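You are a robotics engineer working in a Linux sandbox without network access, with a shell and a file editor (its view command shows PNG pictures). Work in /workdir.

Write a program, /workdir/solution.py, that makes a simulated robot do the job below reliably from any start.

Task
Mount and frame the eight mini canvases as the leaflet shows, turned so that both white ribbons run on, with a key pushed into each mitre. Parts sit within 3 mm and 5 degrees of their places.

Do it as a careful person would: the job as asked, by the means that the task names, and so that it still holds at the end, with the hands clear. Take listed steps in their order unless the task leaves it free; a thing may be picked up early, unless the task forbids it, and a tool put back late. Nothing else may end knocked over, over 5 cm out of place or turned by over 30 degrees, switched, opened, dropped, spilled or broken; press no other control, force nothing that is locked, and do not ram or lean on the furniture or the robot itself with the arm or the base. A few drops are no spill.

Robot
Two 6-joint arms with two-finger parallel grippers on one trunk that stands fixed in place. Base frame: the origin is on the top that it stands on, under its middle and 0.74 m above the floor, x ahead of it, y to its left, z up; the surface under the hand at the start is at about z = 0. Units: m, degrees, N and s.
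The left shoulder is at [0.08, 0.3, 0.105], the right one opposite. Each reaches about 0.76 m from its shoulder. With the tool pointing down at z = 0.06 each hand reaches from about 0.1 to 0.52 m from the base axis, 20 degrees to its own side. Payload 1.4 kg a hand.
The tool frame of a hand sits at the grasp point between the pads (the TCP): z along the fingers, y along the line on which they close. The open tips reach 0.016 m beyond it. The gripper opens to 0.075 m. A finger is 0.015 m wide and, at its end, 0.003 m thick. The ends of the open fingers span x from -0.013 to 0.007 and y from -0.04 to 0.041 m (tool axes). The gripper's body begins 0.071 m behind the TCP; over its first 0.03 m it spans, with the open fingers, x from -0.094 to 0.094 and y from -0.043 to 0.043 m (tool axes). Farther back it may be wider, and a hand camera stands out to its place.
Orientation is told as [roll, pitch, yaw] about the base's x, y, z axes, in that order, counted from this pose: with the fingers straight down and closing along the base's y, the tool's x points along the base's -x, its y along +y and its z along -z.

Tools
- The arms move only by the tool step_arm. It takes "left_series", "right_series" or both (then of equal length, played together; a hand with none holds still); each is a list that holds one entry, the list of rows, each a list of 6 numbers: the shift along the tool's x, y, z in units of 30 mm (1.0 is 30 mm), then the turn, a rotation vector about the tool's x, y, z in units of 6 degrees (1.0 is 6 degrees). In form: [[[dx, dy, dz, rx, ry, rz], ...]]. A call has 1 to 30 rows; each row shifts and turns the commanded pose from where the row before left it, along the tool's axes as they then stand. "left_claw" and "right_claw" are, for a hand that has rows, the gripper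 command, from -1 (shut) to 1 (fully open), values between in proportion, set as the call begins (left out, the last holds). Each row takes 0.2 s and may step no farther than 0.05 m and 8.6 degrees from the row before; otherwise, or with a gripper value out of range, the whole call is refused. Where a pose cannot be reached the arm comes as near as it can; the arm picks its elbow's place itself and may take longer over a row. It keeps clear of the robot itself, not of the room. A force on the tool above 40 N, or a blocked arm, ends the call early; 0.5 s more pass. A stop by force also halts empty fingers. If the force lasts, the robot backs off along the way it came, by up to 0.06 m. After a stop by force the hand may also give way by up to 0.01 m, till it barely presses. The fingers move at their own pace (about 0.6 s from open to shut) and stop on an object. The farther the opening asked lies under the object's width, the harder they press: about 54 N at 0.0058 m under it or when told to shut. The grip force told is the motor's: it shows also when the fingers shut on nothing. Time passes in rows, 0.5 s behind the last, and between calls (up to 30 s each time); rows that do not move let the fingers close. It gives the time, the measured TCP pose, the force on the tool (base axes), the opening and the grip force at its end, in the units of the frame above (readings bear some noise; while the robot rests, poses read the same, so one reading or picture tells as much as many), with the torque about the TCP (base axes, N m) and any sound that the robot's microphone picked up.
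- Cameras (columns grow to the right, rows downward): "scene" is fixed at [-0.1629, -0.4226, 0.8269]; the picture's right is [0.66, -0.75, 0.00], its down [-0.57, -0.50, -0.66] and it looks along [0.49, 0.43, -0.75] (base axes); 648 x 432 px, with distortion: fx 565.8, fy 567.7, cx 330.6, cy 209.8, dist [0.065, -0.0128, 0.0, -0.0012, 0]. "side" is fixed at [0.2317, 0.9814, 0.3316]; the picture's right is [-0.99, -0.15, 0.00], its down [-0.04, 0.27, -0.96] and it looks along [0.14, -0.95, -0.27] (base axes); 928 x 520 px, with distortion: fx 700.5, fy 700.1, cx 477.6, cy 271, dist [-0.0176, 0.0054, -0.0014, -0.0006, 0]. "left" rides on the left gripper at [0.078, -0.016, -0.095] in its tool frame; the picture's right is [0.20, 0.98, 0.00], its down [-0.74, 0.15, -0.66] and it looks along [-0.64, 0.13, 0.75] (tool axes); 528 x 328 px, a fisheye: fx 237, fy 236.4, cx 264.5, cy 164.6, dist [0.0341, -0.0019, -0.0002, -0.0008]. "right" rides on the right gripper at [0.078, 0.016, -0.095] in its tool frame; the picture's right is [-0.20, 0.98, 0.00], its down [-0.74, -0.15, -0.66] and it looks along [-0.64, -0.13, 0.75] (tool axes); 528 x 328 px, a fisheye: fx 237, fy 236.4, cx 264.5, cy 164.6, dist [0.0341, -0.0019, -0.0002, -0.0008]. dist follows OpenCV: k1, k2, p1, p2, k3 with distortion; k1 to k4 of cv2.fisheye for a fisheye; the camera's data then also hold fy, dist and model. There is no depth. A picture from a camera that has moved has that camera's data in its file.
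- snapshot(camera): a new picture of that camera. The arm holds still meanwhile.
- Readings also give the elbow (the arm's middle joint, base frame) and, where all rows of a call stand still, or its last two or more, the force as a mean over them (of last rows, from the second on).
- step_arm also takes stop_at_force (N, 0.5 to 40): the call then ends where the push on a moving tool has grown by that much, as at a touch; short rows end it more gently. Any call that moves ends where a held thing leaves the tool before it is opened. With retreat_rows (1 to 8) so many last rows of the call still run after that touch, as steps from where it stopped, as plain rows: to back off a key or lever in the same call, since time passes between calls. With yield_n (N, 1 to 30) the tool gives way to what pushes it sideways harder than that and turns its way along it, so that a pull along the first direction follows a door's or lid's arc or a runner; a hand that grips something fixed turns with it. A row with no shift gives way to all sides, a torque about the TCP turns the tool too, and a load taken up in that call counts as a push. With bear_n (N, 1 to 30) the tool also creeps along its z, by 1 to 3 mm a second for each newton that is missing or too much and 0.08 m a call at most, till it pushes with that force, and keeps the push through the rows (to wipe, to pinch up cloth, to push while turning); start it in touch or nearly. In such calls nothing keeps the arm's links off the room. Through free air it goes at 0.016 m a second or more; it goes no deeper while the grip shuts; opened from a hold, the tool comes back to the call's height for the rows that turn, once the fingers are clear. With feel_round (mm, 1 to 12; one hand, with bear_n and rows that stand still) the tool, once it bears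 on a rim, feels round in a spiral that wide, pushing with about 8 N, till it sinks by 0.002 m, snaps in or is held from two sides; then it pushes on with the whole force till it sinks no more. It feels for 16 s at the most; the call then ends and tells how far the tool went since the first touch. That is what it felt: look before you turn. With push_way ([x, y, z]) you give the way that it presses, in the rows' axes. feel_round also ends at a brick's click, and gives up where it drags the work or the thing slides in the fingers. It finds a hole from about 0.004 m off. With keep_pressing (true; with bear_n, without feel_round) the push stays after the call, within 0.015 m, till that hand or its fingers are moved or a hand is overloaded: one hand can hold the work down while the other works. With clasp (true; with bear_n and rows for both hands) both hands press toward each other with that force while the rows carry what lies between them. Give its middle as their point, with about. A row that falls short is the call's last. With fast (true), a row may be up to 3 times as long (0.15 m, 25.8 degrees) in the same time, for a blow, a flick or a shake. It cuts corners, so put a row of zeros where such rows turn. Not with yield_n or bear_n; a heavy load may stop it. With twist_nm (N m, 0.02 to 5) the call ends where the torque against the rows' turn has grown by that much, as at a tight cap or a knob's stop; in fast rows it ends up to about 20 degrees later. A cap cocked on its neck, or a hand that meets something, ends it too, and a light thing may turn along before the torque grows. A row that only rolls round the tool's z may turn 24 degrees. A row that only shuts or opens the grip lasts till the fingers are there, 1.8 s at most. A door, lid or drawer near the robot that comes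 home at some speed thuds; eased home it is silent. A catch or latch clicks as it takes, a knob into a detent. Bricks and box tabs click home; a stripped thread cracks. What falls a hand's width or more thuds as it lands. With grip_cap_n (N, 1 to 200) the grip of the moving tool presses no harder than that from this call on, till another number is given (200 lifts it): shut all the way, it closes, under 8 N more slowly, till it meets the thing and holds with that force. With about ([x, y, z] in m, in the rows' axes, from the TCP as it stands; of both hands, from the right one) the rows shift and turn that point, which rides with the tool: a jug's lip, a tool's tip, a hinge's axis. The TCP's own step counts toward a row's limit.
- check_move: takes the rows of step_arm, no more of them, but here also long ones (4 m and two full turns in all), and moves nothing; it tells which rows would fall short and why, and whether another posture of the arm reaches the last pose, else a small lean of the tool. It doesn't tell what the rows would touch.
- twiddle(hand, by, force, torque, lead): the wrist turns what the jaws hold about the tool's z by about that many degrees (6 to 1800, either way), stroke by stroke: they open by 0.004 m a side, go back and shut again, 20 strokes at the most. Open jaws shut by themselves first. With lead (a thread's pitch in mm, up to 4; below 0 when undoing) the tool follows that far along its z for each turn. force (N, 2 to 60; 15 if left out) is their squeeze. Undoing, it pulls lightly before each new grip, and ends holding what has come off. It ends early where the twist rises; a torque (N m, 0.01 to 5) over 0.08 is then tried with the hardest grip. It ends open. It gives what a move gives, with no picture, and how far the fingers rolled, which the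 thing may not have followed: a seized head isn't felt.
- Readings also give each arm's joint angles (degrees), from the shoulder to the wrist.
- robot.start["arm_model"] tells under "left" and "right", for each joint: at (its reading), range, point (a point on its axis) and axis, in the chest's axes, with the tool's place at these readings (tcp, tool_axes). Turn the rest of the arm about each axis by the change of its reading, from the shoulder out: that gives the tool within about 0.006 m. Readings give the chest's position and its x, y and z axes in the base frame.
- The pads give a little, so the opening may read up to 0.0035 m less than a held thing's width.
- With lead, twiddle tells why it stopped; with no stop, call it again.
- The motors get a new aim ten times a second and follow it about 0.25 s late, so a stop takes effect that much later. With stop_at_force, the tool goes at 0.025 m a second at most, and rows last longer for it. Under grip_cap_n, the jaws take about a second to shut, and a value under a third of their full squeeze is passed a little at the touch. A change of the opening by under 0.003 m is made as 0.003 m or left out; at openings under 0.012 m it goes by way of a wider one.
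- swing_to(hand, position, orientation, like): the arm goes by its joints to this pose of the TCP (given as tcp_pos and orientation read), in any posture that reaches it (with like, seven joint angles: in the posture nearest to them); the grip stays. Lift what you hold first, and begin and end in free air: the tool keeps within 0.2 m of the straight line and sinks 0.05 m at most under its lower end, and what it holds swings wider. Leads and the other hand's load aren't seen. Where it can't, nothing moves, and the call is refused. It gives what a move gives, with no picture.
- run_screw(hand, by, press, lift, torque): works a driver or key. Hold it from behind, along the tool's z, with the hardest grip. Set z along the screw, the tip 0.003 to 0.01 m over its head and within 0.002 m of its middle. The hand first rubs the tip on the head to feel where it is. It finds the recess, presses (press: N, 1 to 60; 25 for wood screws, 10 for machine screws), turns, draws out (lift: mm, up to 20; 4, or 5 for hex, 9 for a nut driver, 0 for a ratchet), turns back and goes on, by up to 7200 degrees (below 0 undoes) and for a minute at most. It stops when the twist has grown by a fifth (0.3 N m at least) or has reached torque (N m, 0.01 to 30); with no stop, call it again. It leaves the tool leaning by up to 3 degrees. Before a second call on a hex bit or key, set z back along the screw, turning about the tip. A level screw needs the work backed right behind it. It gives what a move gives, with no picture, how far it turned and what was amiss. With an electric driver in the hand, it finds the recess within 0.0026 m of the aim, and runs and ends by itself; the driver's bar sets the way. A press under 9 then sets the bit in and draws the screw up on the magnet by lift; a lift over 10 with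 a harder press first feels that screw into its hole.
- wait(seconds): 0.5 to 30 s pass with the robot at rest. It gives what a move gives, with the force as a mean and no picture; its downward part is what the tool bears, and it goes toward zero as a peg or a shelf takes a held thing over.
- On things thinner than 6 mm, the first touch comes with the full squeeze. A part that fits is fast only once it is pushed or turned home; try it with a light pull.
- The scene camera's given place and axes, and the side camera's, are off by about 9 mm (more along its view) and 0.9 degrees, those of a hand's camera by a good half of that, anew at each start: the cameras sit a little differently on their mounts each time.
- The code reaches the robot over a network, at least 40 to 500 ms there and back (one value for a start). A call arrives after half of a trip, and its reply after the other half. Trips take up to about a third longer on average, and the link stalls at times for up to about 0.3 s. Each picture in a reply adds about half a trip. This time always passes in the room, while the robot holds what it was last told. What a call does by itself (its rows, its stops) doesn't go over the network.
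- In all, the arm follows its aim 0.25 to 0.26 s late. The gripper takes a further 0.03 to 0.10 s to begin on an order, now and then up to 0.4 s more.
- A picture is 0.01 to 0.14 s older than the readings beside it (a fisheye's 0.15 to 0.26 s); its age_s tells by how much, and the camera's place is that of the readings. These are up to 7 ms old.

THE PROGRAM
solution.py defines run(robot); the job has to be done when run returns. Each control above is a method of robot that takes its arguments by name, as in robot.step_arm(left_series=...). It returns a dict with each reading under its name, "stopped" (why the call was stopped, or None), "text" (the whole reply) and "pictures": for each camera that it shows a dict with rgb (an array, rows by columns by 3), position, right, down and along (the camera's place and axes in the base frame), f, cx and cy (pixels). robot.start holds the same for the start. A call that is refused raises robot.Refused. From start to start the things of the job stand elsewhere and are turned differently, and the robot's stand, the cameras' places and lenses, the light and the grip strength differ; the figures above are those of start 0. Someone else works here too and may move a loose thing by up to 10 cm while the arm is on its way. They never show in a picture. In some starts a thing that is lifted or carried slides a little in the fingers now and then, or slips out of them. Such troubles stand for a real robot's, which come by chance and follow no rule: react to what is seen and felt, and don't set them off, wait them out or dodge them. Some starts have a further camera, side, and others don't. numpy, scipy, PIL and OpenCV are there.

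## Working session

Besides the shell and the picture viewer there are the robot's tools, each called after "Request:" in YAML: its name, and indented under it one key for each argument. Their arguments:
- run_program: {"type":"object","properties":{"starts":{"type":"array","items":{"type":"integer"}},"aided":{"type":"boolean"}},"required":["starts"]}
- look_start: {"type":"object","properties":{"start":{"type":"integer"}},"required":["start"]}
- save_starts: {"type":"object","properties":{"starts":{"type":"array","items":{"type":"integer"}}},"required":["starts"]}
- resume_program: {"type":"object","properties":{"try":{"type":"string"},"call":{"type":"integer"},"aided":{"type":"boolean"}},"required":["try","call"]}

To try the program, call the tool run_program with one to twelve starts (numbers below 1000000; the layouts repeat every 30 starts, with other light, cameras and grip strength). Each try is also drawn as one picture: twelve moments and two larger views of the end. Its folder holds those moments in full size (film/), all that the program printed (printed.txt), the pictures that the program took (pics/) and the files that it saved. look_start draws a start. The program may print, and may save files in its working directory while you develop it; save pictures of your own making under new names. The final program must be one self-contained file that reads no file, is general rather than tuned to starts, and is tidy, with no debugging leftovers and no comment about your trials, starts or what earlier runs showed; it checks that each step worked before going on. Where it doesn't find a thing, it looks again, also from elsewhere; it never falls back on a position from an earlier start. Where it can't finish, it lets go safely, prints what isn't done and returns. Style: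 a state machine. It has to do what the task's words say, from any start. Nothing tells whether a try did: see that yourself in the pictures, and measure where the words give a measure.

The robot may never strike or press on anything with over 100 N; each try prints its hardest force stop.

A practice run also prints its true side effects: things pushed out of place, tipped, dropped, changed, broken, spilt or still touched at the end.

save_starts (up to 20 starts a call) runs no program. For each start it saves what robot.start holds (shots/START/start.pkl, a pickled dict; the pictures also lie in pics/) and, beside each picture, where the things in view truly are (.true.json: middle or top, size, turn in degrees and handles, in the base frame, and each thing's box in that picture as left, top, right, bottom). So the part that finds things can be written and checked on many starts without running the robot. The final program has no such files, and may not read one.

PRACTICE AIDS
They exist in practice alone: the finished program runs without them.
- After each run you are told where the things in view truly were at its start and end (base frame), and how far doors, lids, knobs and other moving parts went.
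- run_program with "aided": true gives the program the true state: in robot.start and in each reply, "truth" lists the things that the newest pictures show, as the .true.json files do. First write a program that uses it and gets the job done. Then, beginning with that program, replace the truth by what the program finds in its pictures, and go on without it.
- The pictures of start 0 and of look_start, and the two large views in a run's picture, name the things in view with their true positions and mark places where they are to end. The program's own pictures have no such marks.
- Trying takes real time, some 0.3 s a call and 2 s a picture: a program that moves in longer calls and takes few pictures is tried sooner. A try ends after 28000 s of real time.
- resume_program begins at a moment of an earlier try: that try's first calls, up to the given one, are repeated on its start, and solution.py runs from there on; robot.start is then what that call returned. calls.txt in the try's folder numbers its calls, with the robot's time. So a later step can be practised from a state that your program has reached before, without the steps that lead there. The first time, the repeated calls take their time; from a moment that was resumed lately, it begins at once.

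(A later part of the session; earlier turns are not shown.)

View /workdir/v/a.png

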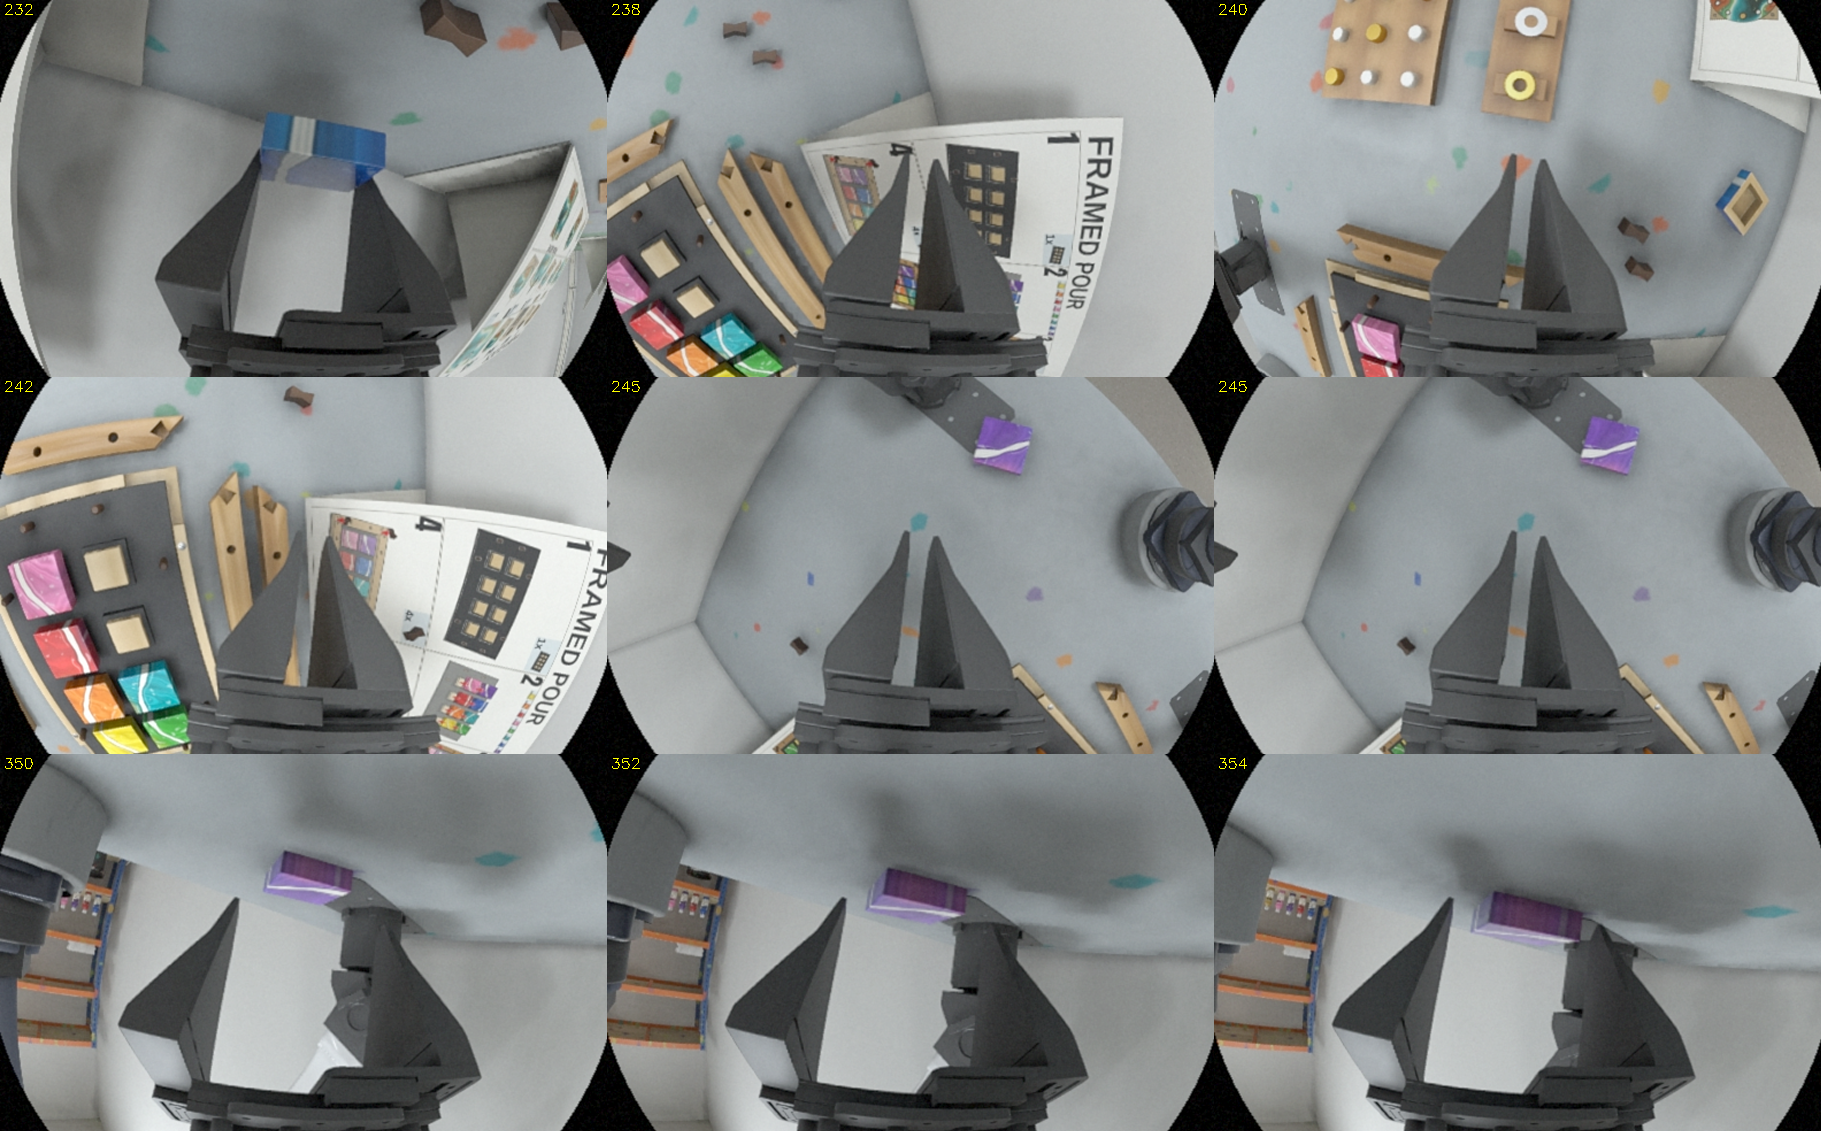

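```bash
cd /workdir; cat src/d_shapes.py src/g_scene.py
```

```text
# --------------------------------------------------------------------------------------
# The kit and the hand as solid models. A part's origin is the middle of its underside
# --------------------------------------------------------------------------------------

BOARD_HALF, BOARD_TOP = (0.095, 0.160), 0.014
JIG_HALF, JIG_TOP, CLEAT_TOP, CLEAT_WIDTH = (0.1063, 0.1712), 0.0053, 0.0126, 0.0098
PLINTH_HALF, PLINTH_TOP, BLOCK_HALF, BLOCK_TOP = 0.021, 0.0223, 0.0161, 0.0293
DOWEL_RADIUS, DOWEL_TOP = 0.004, 0.031
BLOCK_PITCH = 0.065
BLOCKS = BLOCK_PITCH * np.array(list(itertools.product((0.5, -0.5), (1.5, 0.5, -0.5, -1.5))))
DOWELS = [(a * x, b * y) for x, y in ((0.0825, 0.090), (0.035, 0.1475)) for a in (1, -1) for b in (1, -1)]
FRAME_HALF = (0.0825, 0.1475)  # to the bars' middle lines
BAR_MITRE = {"long bar": 0.147, "short bar": 0.082}  # from a bar's middle to that of a mitre
BAR_HALF_WIDTH, BAR_HEIGHT, MITRE_GAP, HOLE_RADIUS = 0.01292, 0.01985, 0.00013, 0.00456
BAR_HALF_LENGTH = {"long bar": 0.160, "short bar": 0.095}
BAR_HOLE = {"long bar": 0.090, "short bar": 0.035}
SLOT_INSET = 0.00405  # from the middle of a mitre toward the frame's inside
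SLOT_HALF, SLOT_WAIST, SLOT_FLOOR = (0.0122, 0.0070), 0.0037, 0.010
CANVAS_HALF, CANVAS_HEIGHT, CANVAS_SEAT = 0.0248, 0.0154, 0.022
KEY_HALF, KEY_WAIST, KEY_HEIGHT = (0.01187, 0.0064), 0.0035, 0.0178

# The leaflet leans back behind the board (board's axes). Where it stands along that plane has to be seen.
LEAFLET_PLANE, LEAFLET_HALF, LEAFLET_LENGTH = shift(0.227) @ turn(1, 30 * DEG), 0.21, 0.306
LEAFLET_PLACES = np.arange(-0.15, 0.1, 0.004)

# The leaflet's picture, seen from the robot: the far row, then the near one, from left to right.
# With each colour, how far its ribbon runs off the canvas's x axis at one edge, the middle and the other edge (mm).
RIBBONS = {"purple": (-17, -6, 8), "blue": (15, 15, 11), "teal": (2, -12, -16), "green": (-15, -7, 7),
           "pink": (-15, -10, 3), "red": (13, 14, 13), "orange": (4, -10, -15), "yellow": (-14, -4, 10)}
COLOURS = list(RIBBONS)

# Cross-sections of a finger: height, front edge, back edge, inner face, outer face (tool axes).
FINGER = np.array([(16, 7, -4.4, 0.2, 2.76), (6.2, 6.9, -13.5, 0.06, 4.57), (-11, 7, -28.8, 0.94, 7.56),
                   (-43, 7, -58, 2.96, 20.9), (-64, 7, -62, 3.5, 24)]) * MM
FINGER_TIP = 0.016
FULL_OPENING = 0.075


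def seats(kind, colour=None):
    """The places, in the board's axes, that such a part may take."""
    if kind == "canvas":
        return [flat(*BLOCKS[COLOURS.index(colour)], -90 * DEG, CANVAS_SEAT)]
    if kind == "long bar":
        return [flat(a * FRAME_HALF[0], 0, -a * 90 * DEG, BOARD_TOP) for a in (1, -1)]
    if kind == "short bar":
        return [flat(0, b * FRAME_HALF[1], (1 - b) * 90 * DEG, BOARD_TOP) for b in (1, -1)]
    x, y = np.add(FRAME_HALF, (BAR_MITRE["short bar"], BAR_MITRE["long bar"])) / 2 - SLOT_INSET * np.sqrt(0.5)
    return [flat(a * x, b * y, -a * b * 45 * DEG + flip, BOARD_TOP + SLOT_FLOOR)
            for a in (1, -1) for b in (1, -1) for flip in (0, np.pi)]


@functools.cache
def board_shape():
    shape = Shape()
    shape.prism(rectangle(*BOARD_HALF), JIG_TOP, BOARD_TOP, "board")
    shape.ring(rectangle(*BOARD_HALF), BOARD_TOP, 8 * MM)
    for x, y in BLOCKS:
        shape.prism(rectangle(PLINTH_HALF, PLINTH_HALF, x, y), BOARD_TOP, PLINTH_TOP, "board", 14 * MM)
        shape.prism(rectangle(BLOCK_HALF, BLOCK_HALF, x, y), PLINTH_TOP, BLOCK_TOP, "pale", 8 * MM)
    for x, y in DOWELS:
        shape.prism(circle(DOWEL_RADIUS, x, y), BOARD_TOP, DOWEL_TOP - MM, "dowel")
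        shape.ring(circle(DOWEL_RADIUS, x, y), BOARD_TOP, 5 * MM)
        shape.uprights(circle(DOWEL_RADIUS, x, y), BOARD_TOP, DOWEL_TOP - MM, 5 * MM)
    shape.prism(rectangle(*JIG_HALF), 0, JIG_TOP, "pale", 30 * MM)
    half = CLEAT_WIDTH / 2
    for a in (1, -1):
        for cleat in (rectangle(half, 0.120, a * (JIG_HALF[0] - half)),
                      rectangle(0.060, half, 0, a * (JIG_HALF[1] - half))):
            shape.prism(cleat, JIG_TOP, CLEAT_TOP, "pale")
            shape.ring(cleat, CLEAT_TOP, 25 * MM)
    return shape


@functools.cache
def bar_shape(kind):
    """A mitred bar along x, with its outer edge at +y, two holes and half a slot in each mitre."""
    shape, width = Shape(), BAR_HALF_WIDTH
    along, inward = unit(np.array([1.0, 1.0])), unit(np.array([-1.0, 1.0]))
    middle = np.array([BAR_MITRE[kind], 0])
    face, slot = middle + MITRE_GAP * inward, middle - SLOT_INSET * along
    neck, back = slot + MITRE_GAP * inward, slot + SLOT_HALF[0] * inward
    end = np.array([(face[0] - face[1] - width, -width), neck - SLOT_WAIST * along, back - SLOT_HALF[1] * along,
                    back + SLOT_HALF[1] * along, neck + SLOT_WAIST * along, (face[0] - face[1] + width, width)])
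    plain = end[2, 0]
    shape.prism(rectangle(plain, width), 0, BAR_HEIGHT, "bar")
    for sign in (1, -1):
        for piece in ([(plain, -width), *end[:3]], [end[2], end[3], (end[3, 0], width), (plain, width)],
                      [*end[3:], (end[3, 0], width)]):
            shape.prism(np.array(piece) * (sign, 1), 0, BAR_HEIGHT, "bar")
        shape.prism(end[1:5] * (sign, 1), 0, SLOT_FLOOR, "bar")
        corners = end * (sign, 1)
        for a, b in itertools.pairwise(corners):
            shape.edge((*a, BAR_HEIGHT), (*b, BAR_HEIGHT), 2 * MM)
        shape.edge((*corners[0], 0), (*corners[-1], 0), 4 * MM)
        shape.uprights(corners[[0, -1]], 0, BAR_HEIGHT, 4 * MM)
        hole = circle(HOLE_RADIUS, sign * BAR_HOLE[kind])
        shape.prism(hole, -0.01 * MM, BAR_HEIGHT + 0.01 * MM, "hole")
        for z in (0, BAR_HEIGHT):
            shape.ring(hole, z, 5 * MM)
    for (x, y), z in itertools.product(end[[0, -1]], (0, BAR_HEIGHT)):
        shape.edge((-x, y, z), (x, y, z), 6 * MM)
    shape.landmarks = np.flatnonzero(np.hypot(abs(shape.points[:, 0]) - BAR_HOLE[kind], shape.points[:, 1]) < 0.006)
    return shape


@functools.cache
def canvas_shape(colour):
    shape = Shape()
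    shape.prism(rectangle(CANVAS_HALF, CANVAS_HALF), 0, CANVAS_HEIGHT, colour, 4 * MM)
    return shape


@functools.cache
def key_shape():
    shape, (x, y) = Shape(), KEY_HALF
    outline = np.array([(x, y), (0, KEY_WAIST), (-x, y), (-x, -y), (0, -KEY_WAIST), (x, -y)])
    shape.prism(outline[[0, 1, 4, 5]], 0, KEY_HEIGHT, "key")
    shape.prism(outline[1:5], 0, KEY_HEIGHT, "key")
    shape.ring(outline, 0, 2.5 * MM)
    shape.ring(outline, KEY_HEIGHT, 2.5 * MM)
    shape.uprights(outline, 0, KEY_HEIGHT, 3 * MM)
    return shape


@functools.cache
def part_model(kind, colour, roll):
    """A part that has rolled about its length by so many quarter turns.

    Gives its shape, its size (half length, half width, height), and where its upright axes have gone.
    """
    if kind == "canvas":
        shape, (x, y, height) = canvas_shape(colour), (CANVAS_HALF, CANVAS_HALF, CANVAS_HEIGHT)
    elif kind == "key":
        shape, (x, y, height) = key_shape(), (*KEY_HALF, KEY_HEIGHT)
    else:
        shape, (x, y, height) = bar_shape(kind), (BAR_HALF_LENGTH[kind], BAR_HALF_WIDTH, BAR_HEIGHT)
    size = (x, height / 2, 2 * y) if roll % 2 else (x, y, height)
    axes = shift(z=size[2] / 2) @ turn(0, roll * np.pi / 2) @ shift(z=-height / 2)
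    return shape.moved(axes), size, axes


@functools.cache
def shade_shape():
    """The floor of a slot, as it looks under a key."""
    shape = Shape()
    shape.prism(rectangle(0.016, 0.012), 0, 0.2 * MM, "shade")
    return shape


@functools.cache
def hand_shape(opening):
    shape = Shape()
    for sign in (1, -1):
        levels = np.array([[(front, inner, z), (front, outer, z), (back, outer, z), (back, inner, z)]
                           for z, front, back, inner, outer in FINGER])
        levels = (levels + (0, opening / 2, 0)) * (1, sign, 1)
        for lower, upper in itertools.pairwise(levels):
            shape.solid(np.vstack([lower, upper]), "finger")
        for level, corner in itertools.product(range(3), (0, 1, 3)):
            shape.edge(levels[level, corner], levels[level + 1, corner], 3 * MM if level else 2 * MM)
        shape.edge(levels[0, 0], levels[0, 1], 0.7 * MM)
    shape.solid(list(itertools.product((-0.094, 0.009), (-0.065, 0.065), (-0.058, -0.075))), "finger")
    return shape


# --------------------------------------------------------------------------------------
# The scene: the board and the parts, followed with the hand cameras
# --------------------------------------------------------------------------------------

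ON_TABLE = spread((0, 0, 0.2), (0.08, 0.08, 0))
MODEL_ERROR = spread(0.07, 0.05)


def lying(shift_mm, turn_deg):
    """The covariance of a thing that lies on the table."""
    return ON_TABLE + spread((shift_mm, shift_mm, 0), (0, 0, turn_deg))


def sight_line(part):
    """The direction from a held part to the hand's camera, in the part's axes."""
    return unit(apply(inv(part.pose), part.holder.mount[:3, 3]) - (0, 0, part.size[2] / 2))


def model_error(body):
    """The size that a key seems to have changes too much with the light to tell its distance better than the grip."""
    distance = np.r_[0.005 * sight_line(body), 0, 0, 0] if body.holder and body.kind == "key" else np.zeros(6)
    return MODEL_ERROR + np.outer(distance, distance)


class Part(Body):
    """`seat` is its place in the board's axes, from the time that it has been put there.

    `roll` tells by how many quarter turns it lies off upright. Its shape, size and pose go by the face that is down.
    """

    def __init__(self, belief, kind, colour=None):
        super().__init__(belief)
        self.kind, self.colour, self.seat = kind, colour, None
        self.material = colour or kind.split()[-1]
        self.name = f"{colour} canvas" if colour else kind
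        self.setbacks = self.detours = self.absences = self.doubts = 0
        self.lay(0)
        self.question()

    def question(self, votes=0):
        """A bar's ends have to be looked at till enough `votes` confirm how it lies, or no `looks` are left."""
        self.votes, self.looks = votes, 4 * (self.material == "bar")

    def lay(self, roll):
        self.roll = roll % (2 if self.kind == "key" else 4)
        self.shape, self.size, self.upright_axes = part_model(self.kind, self.colour, self.roll)

    def turn_over(self):
        """Takes a bar to lie just as it does, but with its slots in the opposite face."""
        self.lay(2 - self.roll)
        self.turn_round(-self.votes)

    def turn_round(self, votes=0):
        """Takes a bar to lie where it does, but end for end."""
        self.pose, self.seat, self.votes = self.pose @ turn(2, np.pi), None, votes
        rates = np.eye(len(self.belief.covariance))[self.block]
        self.belief.derive(self, carry_over(turn(2, np.pi)) @ rates)

    def box(self, T=None):
        x, y, height = self.size
        return (self.place() if T is None else T) @ shift(z=height / 2), (x, y, height / 2)


class Scene:
    def __init__(self, robot):
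        self.robot, self.belief = robot, Belief()
        self.arms = [Arm(robot, name, self.belief) for name in ("left", "right")]
        self.board = Body(self.belief, board_shape())
        self.leaflet_places = LEAFLET_PLACES
        self.parts = [Part(self.belief, "canvas", colour) for colour in COLOURS]
        self.parts += [Part(self.belief, kind) for kind in ["long bar"] * 2 + ["short bar"] * 2 + ["key"] * 4]

    def other(self, arm):
        return self.arms[arm is self.arms[0]]

    def known(self):
        return [body for body in [self.board] + self.parts if body.pose is not None]

    def free_seats(self, part):
        """The seats that no other part has been put on or lies on."""
        board = self.board.pose
        taken = [(other.pose if other.seat is None else board @ other.seat)[:3, 3] for other in self.parts
                 if other.name == part.name and other is not part and other.pose is not None]
        return [seat for seat in seats(part.kind, part.colour)
                if all(np.linalg.norm((board @ seat)[:3, 3] - p) > 0.015 for p in taken)]

    def seat_under(self, part, shift_mm, turn_deg):
        """The seat that a part lies on, give or take so much, or None."""
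        for seat in () if part.roll else self.free_seats(part):
            error = to_vector(inv(self.board.pose @ seat) @ part.pose)
            if np.linalg.norm(error[:3]) < shift_mm * MM and np.linalg.norm(error[3:]) < turn_deg * DEG:
                return seat
        return None

    def snapshot(self, arm):
        picture = Picture(self.robot.snapshot(camera=arm.name)["pictures"][arm.name])
        picture.pose = arm.camera()
        return picture

    def find_mount(self, arm, picture):
        """Finds how the camera sits on the hand from the outline of the open fingers."""
        picture.pose = arm.nominal_mount
        lever = carry_over(arm.nominal_mount)
        fit = Fit(picture, [(hand_shape(FULL_OPENING), np.eye(4))], lever @ spread((3, 3, 6), 0.35) @ lever.T)
        if fit.shares[0] > 0.6:
            arm.mount = inv(fit.pose()) @ arm.nominal_mount
        return fit.shares[0] > 0.6

    def place_board(self, arm, picture, T, least):
        """Tells whether the picture shows the board near T. Its blocks repeat, so T may be a place or two off."""
        def fitted(guess):
            self.board.assume(guess, lying(15, 4))
            _, fit = self.match(arm, picture, [self.board])
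            return fit.shares[0], flat(*fit.pose()[:2, 3], yaw_of(fit.pose()))

        for _ in range(2):
            steps = BLOCK_PITCH * np.array([(0, 0), (1, 0), (-1, 0), (0, 1), (0, -1)])
            _, T = max((fitted(T @ shift(*step)) for step in steps), key=lambda fit: fit[0])
        self.board.assume(T, lying(15, 4))
        if not self.observe(arm, picture, [self.board], least):
            self.board.pose = None
        return self.board.pose is not None

    def hiding(self, arm, but=()):
        """What may hide things from this arm's camera."""
        things = [(hand_shape(round(arm.finger_gap(), 4)), arm.tool())]
        things += [(shade_shape(), T) for T in self.shaded_slots(arm)]
        return things + [(body.shape, body.place()) for body in self.known() if body not in but]

    def shaded_slots(self, arm):
        """The floors of the slots that this arm holds a key close over."""
        if not arm.load or arm.load.kind != "key":
            return []
        return [T for T in self.board.pose @ seats("key")[::2] if np.linalg.norm((arm.load.place() - T)[:3, 3]) < 0.025]

    def match(self, arm, picture, bodies):
        picture.pose = arm.camera()
        rates = np.vstack([motion_rates(body, body.place()) - motion_rates(arm, body.place()) for body in bodies])
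        covariance = rates @ self.belief.covariance @ rates.T + block_diag(*map(model_error, bodies))
        return rates, Fit(picture, [(body.shape, body.place()) for body in bodies], covariance,
                          self.hiding(arm, bodies))

    def observe(self, arm, picture, bodies, least=0.45):
        """Corrects the belief with those of the bodies that the picture shows, and returns them."""
        bodies, settled = list(bodies), False
        while bodies:
            rates, fit = self.match(arm, picture, bodies)
            shown = [body for body, share, count in zip(bodies, fit.shares, fit.counts) if share > least and count > 7]
            if not shown:
                break
            if len(shown) < len(fit.outlines):
                bodies = shown
                continue
            settled = settled or abs(fit.motion.reshape(-1, 6) / np.repeat((2 * MM, DEG), 3)).max() < 1
            self.belief.update(rates, fit, firm=settled)
            if settled:
                return shown
            settled = True
        return []

    def recheck(self, arm, picture, part, leeway):
        """Tells whether the part has plainly moved, by no more than the leeway; the belief then goes with it."""
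        _, tight = self.match(arm, picture, [part])
        loose = Fit(picture, tight.bodies, tight.covariance + leeway, tight.others)
        doubt = tight.covariance + np.linalg.solve(loose.covariance @ loose.information + np.eye(6), loose.covariance)
        surprise = loose.motion @ np.linalg.solve(doubt, loose.motion)
        moved = surprise > 30 and loose.counts[0] > 12 and loose.shares[0] > max(0.55, tight.shares[0] - 0.02)
        if moved:
            part.correct(loose.motion)
            self.belief.loosen(part, leeway / 4)
        return moved

    def nearby(self, arm, reach=0.24):
        """The known things near a hand's camera."""
        camera = arm.camera()[:3, 3]
        near = [part for part in self.parts if part.pose is not None
                and box_distance(camera[None], [part.box()])[0] < reach]
        return [self.board] + near


def box_distance(points, boxes):
    """How far each point is from the nearest of the (pose, half sizes) boxes."""
    frames, halves = np.array([T for T, _ in boxes]), np.array([half for _, half in boxes])
    local = points @ frames[:, :3, :3] - frames[:, None, :3, 3] @ frames[:, :3, :3]
    beyond = abs(local) - halves[:, None]
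    return (np.sqrt((np.maximum(beyond, 0) ** 2).sum(-1)) + np.minimum(beyond.max(-1), 0)).min(0)
```

```bash
cd /workdir; cat src/c_vision.py; cat dev/snap.py dev/fv.py; cat dev/rolltest.py
```

```text
# --------------------------------------------------------------------------------------
# Pictures, and fitting solid models to their edges
# --------------------------------------------------------------------------------------

MATERIALS = {  # rough colours of upward and of upright faces
    "table": ((125, 130, 130), (125, 130, 130)),
    "finger": ((42, 42, 40), (42, 42, 40)),
    "board": ((58, 58, 56), (25, 25, 25)),
    "pale": ((222, 195, 140), (145, 118, 75)),
    "dowel": ((95, 70, 55), (45, 30, 22)),
    "bar": ((185, 140, 80), (105, 75, 38)),
    "hole": ((70, 48, 22), (70, 48, 22)),
    "shade": ((35, 25, 14), (35, 25, 14)),
    "key": ((85, 65, 55), (40, 31, 27)),
    "purple": ((105, 55, 160), (62, 30, 98)),
    "blue": ((40, 90, 195), (20, 48, 115)),
    "teal": ((30, 135, 145), (14, 78, 85)),
    "green": ((65, 155, 60), (36, 90, 32)),
    "pink": ((215, 110, 165), (135, 65, 100)),
    "red": ((185, 42, 42), (110, 22, 24)),
    "orange": ((225, 120, 45), (135, 68, 22)),
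    "yellow": ((215, 195, 28), (130, 115, 14)),
}
GLARE = 0.8  # how far blur carries the bright side over an edge (pixels at full contrast)
CHROMA = 1.0  # the extra weight of hue over brightness when edges are compared


class Picture:
    """One picture with its lens. `pose` is where the camera is taken to be."""

    def __init__(self, data):
        self.rgb = np.asarray(data["rgb"], np.float32)
        axes = np.array([data["right"], data["down"], data["along"]], float).T
        self.pose = pose(data["position"], orthonormal(axes))
        self.focal = np.array([data["f"], data.get("fy", data["f"])], float)
        self.centre = np.array([data["cx"], data["cy"]], float)
        self.dist = np.array(data.get("dist", np.zeros(5)), float)
        self.fisheye = data.get("model") == "fisheye"
        self.size = np.array(self.rgb.shape[1::-1])
        self.slopes = {}

    def project(self, points):
        """Pixels of points in the camera's axes."""
        x, y, z, k = points[..., 0], points[..., 1], points[..., 2], self.dist
        if self.fisheye:
            r = np.hypot(x, y) + 1e-12
            t = np.arctan2(r, z)
            s = np.minimum(t * t, 2.5)
            m = t * (1 + s * (k[0] + s * (k[1] + s * (k[2] + s * k[3])))) / r
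            return np.stack([x * m, y * m], -1) * self.focal + self.centre
        z = np.maximum(z, 1e-6)
        x, y = np.clip(x / z, -1.8, 1.8), np.clip(y / z, -1.8, 1.8)
        s = x * x + y * y
        m = 1 + np.minimum(s, 2) * (k[0] + np.minimum(s, 2) * (k[1] + s * k[4]))
        u = x * m + 2 * k[2] * x * y + k[3] * (s + 2 * x * x)
        v = y * m + 2 * k[3] * x * y + k[2] * (s + 2 * y * y)
        return np.stack([u, v], -1) * self.focal + self.centre

    def rays(self, pixels):
        """Unit rays, in the camera's axes, through pixels."""
        n, k = (np.asarray(pixels, float) - self.centre) / self.focal, self.dist
        if self.fisheye:
            t = r = np.linalg.norm(n, axis=-1, keepdims=True) + 1e-12
            for _ in range(4):
                s = np.minimum(t * t, 2.5)
                t = r / (1 + s * (k[0] + s * (k[1] + s * (k[2] + s * k[3]))))
            return np.concatenate([n * np.sin(t) / r, np.cos(t)], -1)
        rays = np.concatenate([n, np.ones_like(n[..., :1])], -1)
        for _ in range(6):
            rays[..., :2] -= (self.project(rays) - self.centre) / self.focal - n
        return unit(rays)

    def pixels(self, points):
        """Pixels of points in the base frame."""
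        return self.project(apply(inv(self.pose), points))

    def inside(self, pixels, margin=3):
        ok = ((pixels >= margin) & (pixels <= self.size - 1 - margin)).all(-1)
        if self.fisheye:
            ok &= np.linalg.norm(pixels - self.centre, axis=-1) < self.size[0] / 2 - 6 - margin
        return ok

    def sample(self, pixels, image=None):
        """Colours at an array (rows, columns, 2) of pixels."""
        pixels = pixels.astype(np.float32)
        return cv2.remap(self.rgb if image is None else image, pixels[..., 0], pixels[..., 1],
                         cv2.INTER_LINEAR, borderMode=cv2.BORDER_REPLICATE)

    def lookup(self, pixels, image):
        """The image's values at the nearest pixels; those outside it take its border's."""
        columns, rows = (np.clip(pixels[..., i] + 0.5, 0, self.size[i] - 1).astype(int) for i in (0, 1))
        return image[rows, columns]

    def lattice(self, step):
        """The middles of squares of step by step pixels."""
        return np.stack(np.meshgrid(*(np.arange(0, n, step) + (step - 1) / 2 for n in self.size)), -1)

    def slope(self, blur):
        """The colours' gradients along columns and rows."""
        if blur not in self.slopes:
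            soft = cv2.GaussianBlur(self.rgb, (0, 0), blur)
            self.slopes[blur] = [cv2.Sobel(soft, -1, a, 1 - a, ksize=1) * (1.25 * blur) for a in (1, 0)]
        return self.slopes[blur]


class Convex:
    """A convex solid of one material."""

    def __init__(self, corners, material):
        corners = np.array(corners, float)
        self.corners, self.material = corners, material
        planes = np.unique(ConvexHull(corners).equations.round(7), axis=0)
        self.normals, self.offsets = planes[:, :3], planes[:, 3]
        self.middle = (corners.min(0) + corners.max(0)) / 2
        self.radius = np.linalg.norm(corners - self.middle, axis=1).max()
        self.top, self.side = np.array(MATERIALS[material], np.float32)

    def hit(self, origin, rays):
        """Which rays meet the solid, how far away, and the normals there."""
        rate = rays @ self.normals.T
        depth = -(self.normals @ origin + self.offsets) / np.where(rate == 0, 1e-12, rate)
        entering = np.where(rate < 0, depth, -np.inf)
        enter, leave = entering.max(1), np.where(rate < 0, np.inf, depth).min(1)
        met = (enter < leave) & (enter > 0)
        return met, enter[met], self.normals[entering[met].argmax(1)]


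class Shape:
    """Convex solids, and points with directions along the edges that pictures can show.

    `landmarks` are those of the points without which a match would be ambiguous.
    """

    def __init__(self):
        self.solids = []
        self.bounds = np.zeros((0, 4))
        self.points = np.zeros((0, 3))
        self.tangents = np.zeros((0, 3))
        self.landmarks = []

    def solid(self, corners, material):
        solid = Convex(corners, material)
        self.solids.append(solid)
        self.bounds = np.vstack([self.bounds, np.r_[solid.middle, solid.radius]])

    def edge(self, a, b, spacing):
        a, b = np.array(a, float), np.array(b, float)
        n = max(1, int(round(np.linalg.norm(b - a) / spacing)))
        self.points = np.vstack([self.points, a + np.outer((np.arange(n) + 1) / (n + 1), b - a)])
        self.tangents = np.vstack([self.tangents, np.tile(unit(b - a), (n, 1))])

    def ring(self, outline, z, spacing):
        for a, b in zip(outline, np.roll(outline, -1, 0)):
            self.edge((*a, z), (*b, z), spacing)

    def uprights(self, outline, bottom, top, spacing):
        for corner in outline:
            self.edge((*corner, bottom), (*corner, top), spacing)

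    def prism(self, outline, bottom, top, material, spacing=None):
        """An upright convex prism; with a spacing, its edges are looked for."""
        self.solid([(*c, z) for c in outline for z in (bottom, top)], material)
        if spacing:
            self.ring(outline, bottom, spacing)
            self.ring(outline, top, spacing)
            self.uprights(outline, bottom, top, spacing)

    def moved(self, T):
        shape = Shape()
        for solid in self.solids:
            shape.solid(apply(T, solid.corners), solid.material)
        shape.points, shape.tangents = apply(T, self.points), self.tangents @ T[:3, :3].T
        shape.landmarks = self.landmarks
        return shape


@functools.cache
def skin(shape, count, margin=0.0):
    """The corners of a shape's hull, and points spread over it, each with its normal times its area."""
    corners = np.vstack([solid.corners for solid in shape.solids])
    corners = corners[ConvexHull(corners).vertices]
    corners = corners + margin * np.sign(corners - (corners.min(0) + corners.max(0)) / 2)
    hull = ConvexHull(corners)
    faces = corners[hull.simplices]
    areas = np.linalg.norm(np.cross(faces[:, 1] - faces[:, 0], faces[:, 2] - faces[:, 0]), axis=1) / 2
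    chosen = np.searchsorted(np.cumsum(areas), (np.arange(count) + 0.5) / count * areas.sum())
    u, v = (np.outer(np.arange(count), (0.7548777, 0.5698403)) % 1).T
    shares = np.stack([1 - np.sqrt(u), np.sqrt(u) * (1 - v), np.sqrt(u) * v], 1)
    return corners, np.einsum("nk,nkc->nc", shares, faces[chosen]), hull.equations[chosen, :3] * areas.sum() / count


def rectangle(half_x, half_y, x=0.0, y=0.0):
    return np.array([(1, 1), (-1, 1), (-1, -1), (1, -1)]) * (half_x, half_y) + (x, y)


def circle(radius, x=0.0, y=0.0, corners=12):
    a = np.arange(corners) * 2 * np.pi / corners
    return np.stack([x + radius * np.cos(a), y + radius * np.sin(a)], 1)


def look_along(camera, rays, things):
    """Casts rays (camera's axes) at (shape, pose) things. Gives depths and expected colours."""
    depth = np.full(len(rays), np.inf)
    colours = np.tile(np.array(MATERIALS["table"][0], np.float32), (len(rays), 1))
    if not len(rays):
        return depth, colours
    rays = rays @ camera[:3, :3].T
    axis = unit(rays.mean(0))
    cone = np.arccos(np.clip((rays @ axis).min(), -1, 1))
    for shape, T in things:
        middles = apply(T, shape.bounds[:, :3]) - camera[:3, 3]
        ratio = shape.bounds[:, 3] / np.linalg.norm(middles, axis=1)
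        spans, middles = np.where(ratio < 1, np.arcsin(np.minimum(ratio, 1)), np.pi), unit(middles)
        origin = (camera[:3, 3] - T[:3, 3]) @ T[:3, :3]
        for i in np.flatnonzero(np.arccos(np.clip(middles @ axis, -1, 1)) < cone + spans):
            index, solid = np.flatnonzero(rays @ middles[i] > np.cos(spans[i])), shape.solids[i]
            if len(index):
                met, far, normals = solid.hit(origin, rays[index] @ T[:3, :3])
                nearer = far < depth[index[met]]
                index, up = index[met][nearer], np.clip(normals[nearer] @ T[2, :3], 0, 1)[:, None] ** 2
                depth[index] = far[nearer]
                colours[index] = up * solid.top + (1 - up) * solid.side
    return depth, colours


PROFILE = np.arange(-3.25, 3.3, 0.5)


class Outline:
    """The edges of a shape that should show in a picture, each with its step in colour."""

    def __init__(self, picture, shape, T, others):
        seen = inv(picture.pose) @ T
        points, tangents = apply(seen, shape.points), shape.tangents @ seen[:3, :3].T
        pixels = picture.project(points)
        along = picture.project(points + 1e-4 * tangents) - pixels
        things = [(shape, T)] + list(others)
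        distance = np.linalg.norm(points, axis=1)
        length = np.linalg.norm(along, axis=1) / 1e-4 * distance
        keep = np.flatnonzero(picture.inside(pixels) & (length > 0.25 * picture.focal[0]) & (points[:, 2] > 0))
        depth, _ = look_along(picture.pose, unit(points[keep]), things)
        keep = keep[depth > distance[keep] - 0.6 * MM]
        normals = unit(along[keep])[:, ::-1] * (1, -1)
        across = pixels[keep, None] + PROFILE[:, None] * normals[:, None]
        _, colours = look_along(picture.pose, picture.rays(across.reshape(-1, 2)), things)
        colours = colours.reshape(len(keep), len(PROFILE), 3)
        middle = len(PROFILE) // 2
        step = colours[:, middle] - colours[:, middle - 1]
        hue = unit(step + CHROMA * (step - step.mean(1, keepdims=True)))
        steps = np.einsum("npc,nc->np", np.diff(colours, axis=1), hue)
        fine = np.linspace(-2, 2, 41)
        blurred = steps @ np.exp(-0.5 * ((PROFILE[1:, None] - 0.25 - fine) / 1.15) ** 2)
        bias = fine[blurred.argmax(1)]
        good = (np.linalg.norm(step, axis=1) > 12) & (abs(bias) < 1.5) & (blurred.max(1) > 10)
        self.picture, self.index = picture, keep[good]
        self.points, self.landmarks = shape.points[self.index], np.isin(self.index, shape.landmarks)
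        self.normals, self.hue, self.bias = normals[good], hue[good], bias[good]
        self.strength = blurred.max(1)[good]
        self.noise = 0.35 + 0.6 * abs(self.bias) + 6 / self.strength

    def place(self, T):
        """The edges' pixels with the shape at T, and their rates (6, edges, 2) under small motions."""
        seen = inv(self.picture.pose) @ T
        moved = apply(seen, self.points) + 1e-5 * np.vstack([np.zeros(3), seen[:3, :3].T])[:, None]
        pixels = self.picture.project(moved)
        rates = (pixels[1:] - pixels[0]) / 1e-5
        turns = np.cross(self.points.T[:, :, None], rates, axis=0)
        return pixels[0], np.concatenate([rates, turns])

    def scores(self, pixels, blur):
        """How well the picture shows each edge at (trials, edges, 2) pixels, from about 0 to 1."""
        dx, dy = (self.picture.sample(pixels, g) for g in self.picture.slope(blur))
        weights = (self.hue / (0.6 * self.strength + 5)[:, None]).astype(np.float32)
        step = np.einsum("tnc,nc->tn", dx, weights * self.normals[:, :1].astype(np.float32))
        step += np.einsum("tnc,nc->tn", dy, weights * self.normals[:, 1:].astype(np.float32))
        return np.clip(step, -0.3, 1)

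    def search(self, pixels, reach):
        """The offset of the best edge near each pixel, and whether there is one."""
        offsets = np.arange(-reach - 2, reach + 2.1, 0.5)
        across = pixels[:, None] + offsets[:, None] * self.normals[:, None]
        aside = self.normals[:, None, ::-1] * (1, -1)
        colours = sum(self.picture.sample(across + s * aside) for s in (-1, 0, 1)) / 3
        values = np.einsum("npc,nc->np", colours, self.hue)
        rise = (values[:, 3:] + values[:, 2:-1] - values[:, 1:-2] - values[:, :-3]) * 1.3
        places = offsets[2:-3] + 0.25
        left, mid, right = rise[:, :-2], rise[:, 1:-1], rise[:, 2:]
        worth = np.minimum(mid / self.strength[:, None], 0.8)
        worth *= np.exp(-0.5 * ((places - self.bias[:, None]) / reach) ** 2)
        worth[(mid < left) | (mid < right)] = -1
        rows, best = np.arange(len(pixels)), worth.argmax(1)
        left, mid, right = left[rows, best], mid[rows, best], right[rows, best]
        fraction = np.clip((left - right) / np.minimum(left - 2 * mid + right, -1e-6), -1, 1)
        found = (worth[rows, best] > 0) & (mid > np.maximum(5, 0.2 * self.strength))
        before, after = (np.einsum("nc,nc->n", colours[rows, best + i], abs(self.hue)) + 1 for i in (0, 5))
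        contrast = abs(after - before) / (after + before) * self.hue.sum(1) / abs(self.hue).sum(1)
        return places[best] + 0.25 * fraction - self.bias + GLARE * contrast, found


class Fit:
    """Brings shapes onto a picture's edges.

    `bodies` are (shape, guessed pose) pairs and `covariance` is that of their small motions,
    each in its own axes. `others` only hide things. `motion` is the result, `shares` tell
    how much of each outline was found and `counts` how many edge points that is.
    """

    def __init__(self, picture, bodies, covariance, others=()):
        self.picture, self.bodies, self.others = picture, bodies, list(others)
        self.covariance = covariance
        self.motion = np.zeros(6 * len(bodies))
        self.information = np.zeros_like(covariance)
        self.shares, self.counts = np.zeros(len(bodies)), np.zeros(len(bodies), int)
        self.errors = {}
        self.trace()
        if self.outlines:
            self.seek()
            for reaches in ((4, 2.5), (1.5, 1.5)):
                self.trace()
                for reach in reaches:
                    self.refine(reach)

    def pose(self, i=0):
        return self.bodies[i][1] @ from_vector(self.motion[6 * i:6 * i + 6])

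    def trace(self):
        placed = [(shape, self.pose(i)) for i, (shape, _) in enumerate(self.bodies)]
        outlines = {i: Outline(self.picture, *body, placed[:i] + placed[i + 1:] + self.others)
                    for i, body in enumerate(placed)}
        self.outlines = {i: outline for i, outline in outlines.items() if len(outline.points) >= 5}

    def seek(self):
        """Where the guess may be many pixels off, tries random motions, from coarse to fine."""
        placed = {i: outline.place(self.pose(i)) for i, outline in self.outlines.items()}
        values, axes = np.linalg.eigh(self.covariance)
        root = axes * np.sqrt(np.maximum(values, 0))
        rates = {i: np.einsum("kj,knc->jnc", root[6 * i:6 * i + 6], placed[i][1]) for i in placed}
        width = np.sqrt(np.median(np.concatenate([(r ** 2).sum((0, 2)) for r in rates.values()])))
        total = sum(len(outline.points) for outline in self.outlines.values())
        chance, best, scale = np.random.default_rng(0), np.zeros((1, len(root))), 1.2
        while width * scale > 1.6:
            blur = min((1.5, 2.5, 4, 6), key=lambda b: abs(b - 0.4 * width * scale))
            n = int(np.clip(60 * width * scale, 200, 1200))
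            trials = best[chance.integers(len(best), size=n)] + scale * chance.normal(size=(n, len(root)))
            trials[:len(best)] = best
            scores = sum(outline.scores(placed[i][0] + np.tensordot(trials, rates[i], 1), blur).sum(1)
                         for i, outline in self.outlines.items()) / total
            best, scale = trials[np.argsort(-scores)[:5]], 0.42 * scale
        self.motion = root @ best[0]

    def refine(self, reach):
        edges = {}
        for i, outline in self.outlines.items():
            pixels, rates = outline.place(self.pose(i))
            offsets, found = outline.search(pixels, reach)
            slopes = np.einsum("knc,nc->nk", rates, outline.normals)
            edges[i] = offsets + slopes @ self.motion[6 * i:6 * i + 6], slopes, found
        for scale in (reach, reach / 1.5, reach / 2):
            self.information, pull = np.zeros_like(self.covariance), np.zeros_like(self.motion)
            for i, (targets, slopes, found) in edges.items():
                block = slice(6 * i, 6 * i + 6)
                misses = targets - slopes @ self.motion[block]
                weights = 0.5 * found / self.outlines[i].noise ** 2 / (1 + (misses / (0.7 * scale)) ** 2) ** 2
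                self.information[block, block] = slopes.T @ (slopes * weights[:, None])
                pull[block] = slopes.T @ (weights * targets)
            identity = np.eye(len(pull))
            self.motion = np.linalg.solve(self.covariance @ self.information + identity, self.covariance @ pull)
        self.shares[:], self.counts[:] = 0, 0
        for i, (targets, slopes, found) in edges.items():
            self.errors[i] = np.where(found, targets - slopes @ self.motion[6 * i:6 * i + 6], 9.0)
            matched, landmarks = abs(self.errors[i]) < 1.0, self.outlines[i].landmarks
            self.counts[i] = matched.sum()
            self.shares[i] = min(matched.mean(), 1.4 * matched[landmarks].mean() if landmarks.sum() > 5 else 1)


"""snap.py rundir... : replays a run with its own program; stores the whole scene before each picture is used (rundir/snaps.pkl)"""
from replay import *
import io,contextlib
def snaps(d):
    g=program(d+'/solution.py'); R=Replay(d); out={}; old=g['Scene'].snapshot; J=[]
    oi=g['Job'].__init__
    def init(s,r): oi(s,r); J.append(s)
    g['Job'].__init__=init
    def snap(self,arm):
        import inspect
        r=old(self,arm); st=[f.function for f in inspect.stack(0)[1:6] if f.function not in('f','<module>','run','_main')]
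        A=lambda a:{k:np.copy(v) if isinstance(v,np.ndarray) else v for k,v in vars(a).items() if k not in('robot','belief','load')}
        j=J[0]
        out[R.i]=dict(stack=st,arm=arm.name,arms=[A(a) for a in self.arms],cov=self.belief.covariance.astype(np.float64).copy(),board=self.board.pose,leaf=self.leaflet_places,
            parts=[(p.pose,p.seat,p.holder and p.holder.name) for p in self.parts],rolls=[getattr(p,'roll',0) for p in self.parts],part=j.part and self.parts.index(j.part),grip=j.carry and j.carry.grip,seat=j.carry and j.carry.seat,misses=j.misses)
        return r
    g['Scene'].snapshot=snap
    with contextlib.redirect_stdout(io.StringIO()):
        try: g['run'](R)
        except Done: pass
    pickle.dump(out,open(d+'/snaps.pkl','wb')); return out
class Moments:
    def __init__(s,g,tag):
        s.g=g; s.d=rundir(tag); s.L=records(s.d); s.S=pickle.load(open(s.d+'/snaps.pkl','rb'))
        class R: start=dec(s.L[0][2])
        if len(R.start['pictures'])<2: R.start=program(s.d+'/solution.py')['_START']
        s.R=R
    def at(s,c):
        g=s.g; st=s.S[c]; sc=g['Scene'](s.R); sc.belief.covariance=st['cov'].copy(); sc.board.pose=st['board']; sc.leaflet_places=st['leaf']
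        arms={a.name:a for a in sc.arms}
        for a,v in zip(sc.arms,st['arms']): vars(a).update({k:np.copy(x) if isinstance(x,np.ndarray) else x for k,x in v.items()})
        for p,(T,seat,h) in zip(sc.parts,st['parts']):
            p.pose,p.seat,p.holder=T,seat,arms.get(h)
            if h: arms[h].load=p
        for p,r in zip(sc.parts,st.get('rolls',[])): p.lay(r)
        arm=arms[st['arm']]; pic=g['Picture'](list(dec(s.L[c][2])['pictures'].values())[0]); pic.pose=arm.camera()
        return sc,arm,pic,None if st['part'] is None else sc.parts[st['part']],st
if __name__=='__main__':
    for t in sys.argv[1:]: print(t,len(snaps(rundir(t))))
"""fv.py ncols scale w h tag:call[:partname]... : fit of the part in hand/at hand, cropped round it"""
from snap import *
from vis import *
g=load(); globals().update(g)
Ms={}; ims=[]; w,h=int(sys.argv[3]),int(sys.argv[4])
for a in sys.argv[5:]:
    tag,c,*nm=a.split(':'); c=int(c); M=Ms[tag]=Ms.get(tag) or Moments(g,tag)
    while c not in M.S: c+=1
    sc,arm,pic,part,st=M.at(c)
    bodies=sc.nearby(arm) if nm==['all'] else [part]
    _,fit=sc.match(arm,pic,bodies); u=pic.pixels(apply(part.place(),[(0,0,.008)]))[0]
    x0,y0=max(0,int(u[0]-w/2)),max(0,int(u[1]-h/2))
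    ims.append(draw(pic.rgb,[] if nm==['raw'] else dots(fit),float(sys.argv[2]),(x0,y0,x0+w,y0+h),text=a.split('_')[1]+' %.2f'%fit.shares[bodies.index(part)]))
tile(ims,int(sys.argv[1]),'/workdir/v/a.png')
# dev only: tips some parts over first, forgets them, and then does bars and keys only
_oc,_osd,_ocs,_olay=Job.choose,Job.set_down,Job.check_seats,Part.lay
def _lay(p,roll):
    if getattr(p,'_fake',None) is not None:
        roll,p._fake,p._tipped=p._true+roll-p._fake,None,roll!=p._fake
    _olay(p,roll)
Part.lay=_lay
def choose(j):
    sc=j.scene
    if not hasattr(j,'_script'):
        def easy(kind): return sorted([p for p in sc.parts if p.kind==kind and p.pose is not None],key=lambda p:np.linalg.norm(p.pose[:2,3]-(.3,sc.board.pose[1,3])))
        n=int(abs(sc.board.pose[1,3])*20+.5)
        j._script=[[easy('short bar')[0],1+n%2],[easy('long bar')[0],2-n%2],[easy('key')[0],1],[easy('key')[1],1]]; j._done=[]
        for p in sc.parts[:8]:
            if p.pose is None: p.assume(flat(3,3,0),lying(1,1))
            p.seat=inv(sc.board.pose)@p.pose
        j.stage='long bar'
    while j._script:
        p=j._script[0][0]
        if getattr(p,'_tipped',False): p._tipped=False; j._script[0][1]-=1; LOG('TIPPED',p.name,p.roll,_P(p.pose))
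        if j._script[0][1]==0 or p.pose is None or p.setbacks>3:
            j._done.append(j._script.pop(0)[0]); p._fake=None
            if not j._script:
                for p in j._done:
                    p.setbacks=p.detours=0; LOG('FORGET',p.name,p.roll,_P(p.pose))
                    if p.pose is not None: j.lose(p,fallen=True)
                return j.search
            continue
        if getattr(p,'_fake',None) is None:
            p._true=p.roll; p.roll=p._fake=2 if p.roll==0 else 4-p.roll
        j.part=p; j.carry=j.plan(p)
        if np.isfinite(j.carry.cost): return j.approach
        p.setbacks=9
    return _oc(j)
Job.choose=choose
Job.check_seats=lambda j,arm,parts:_ocs(j,arm,[p for p in parts if p.kind!='canvas'])|{p for p in parts if p.kind=='canvas'}
```

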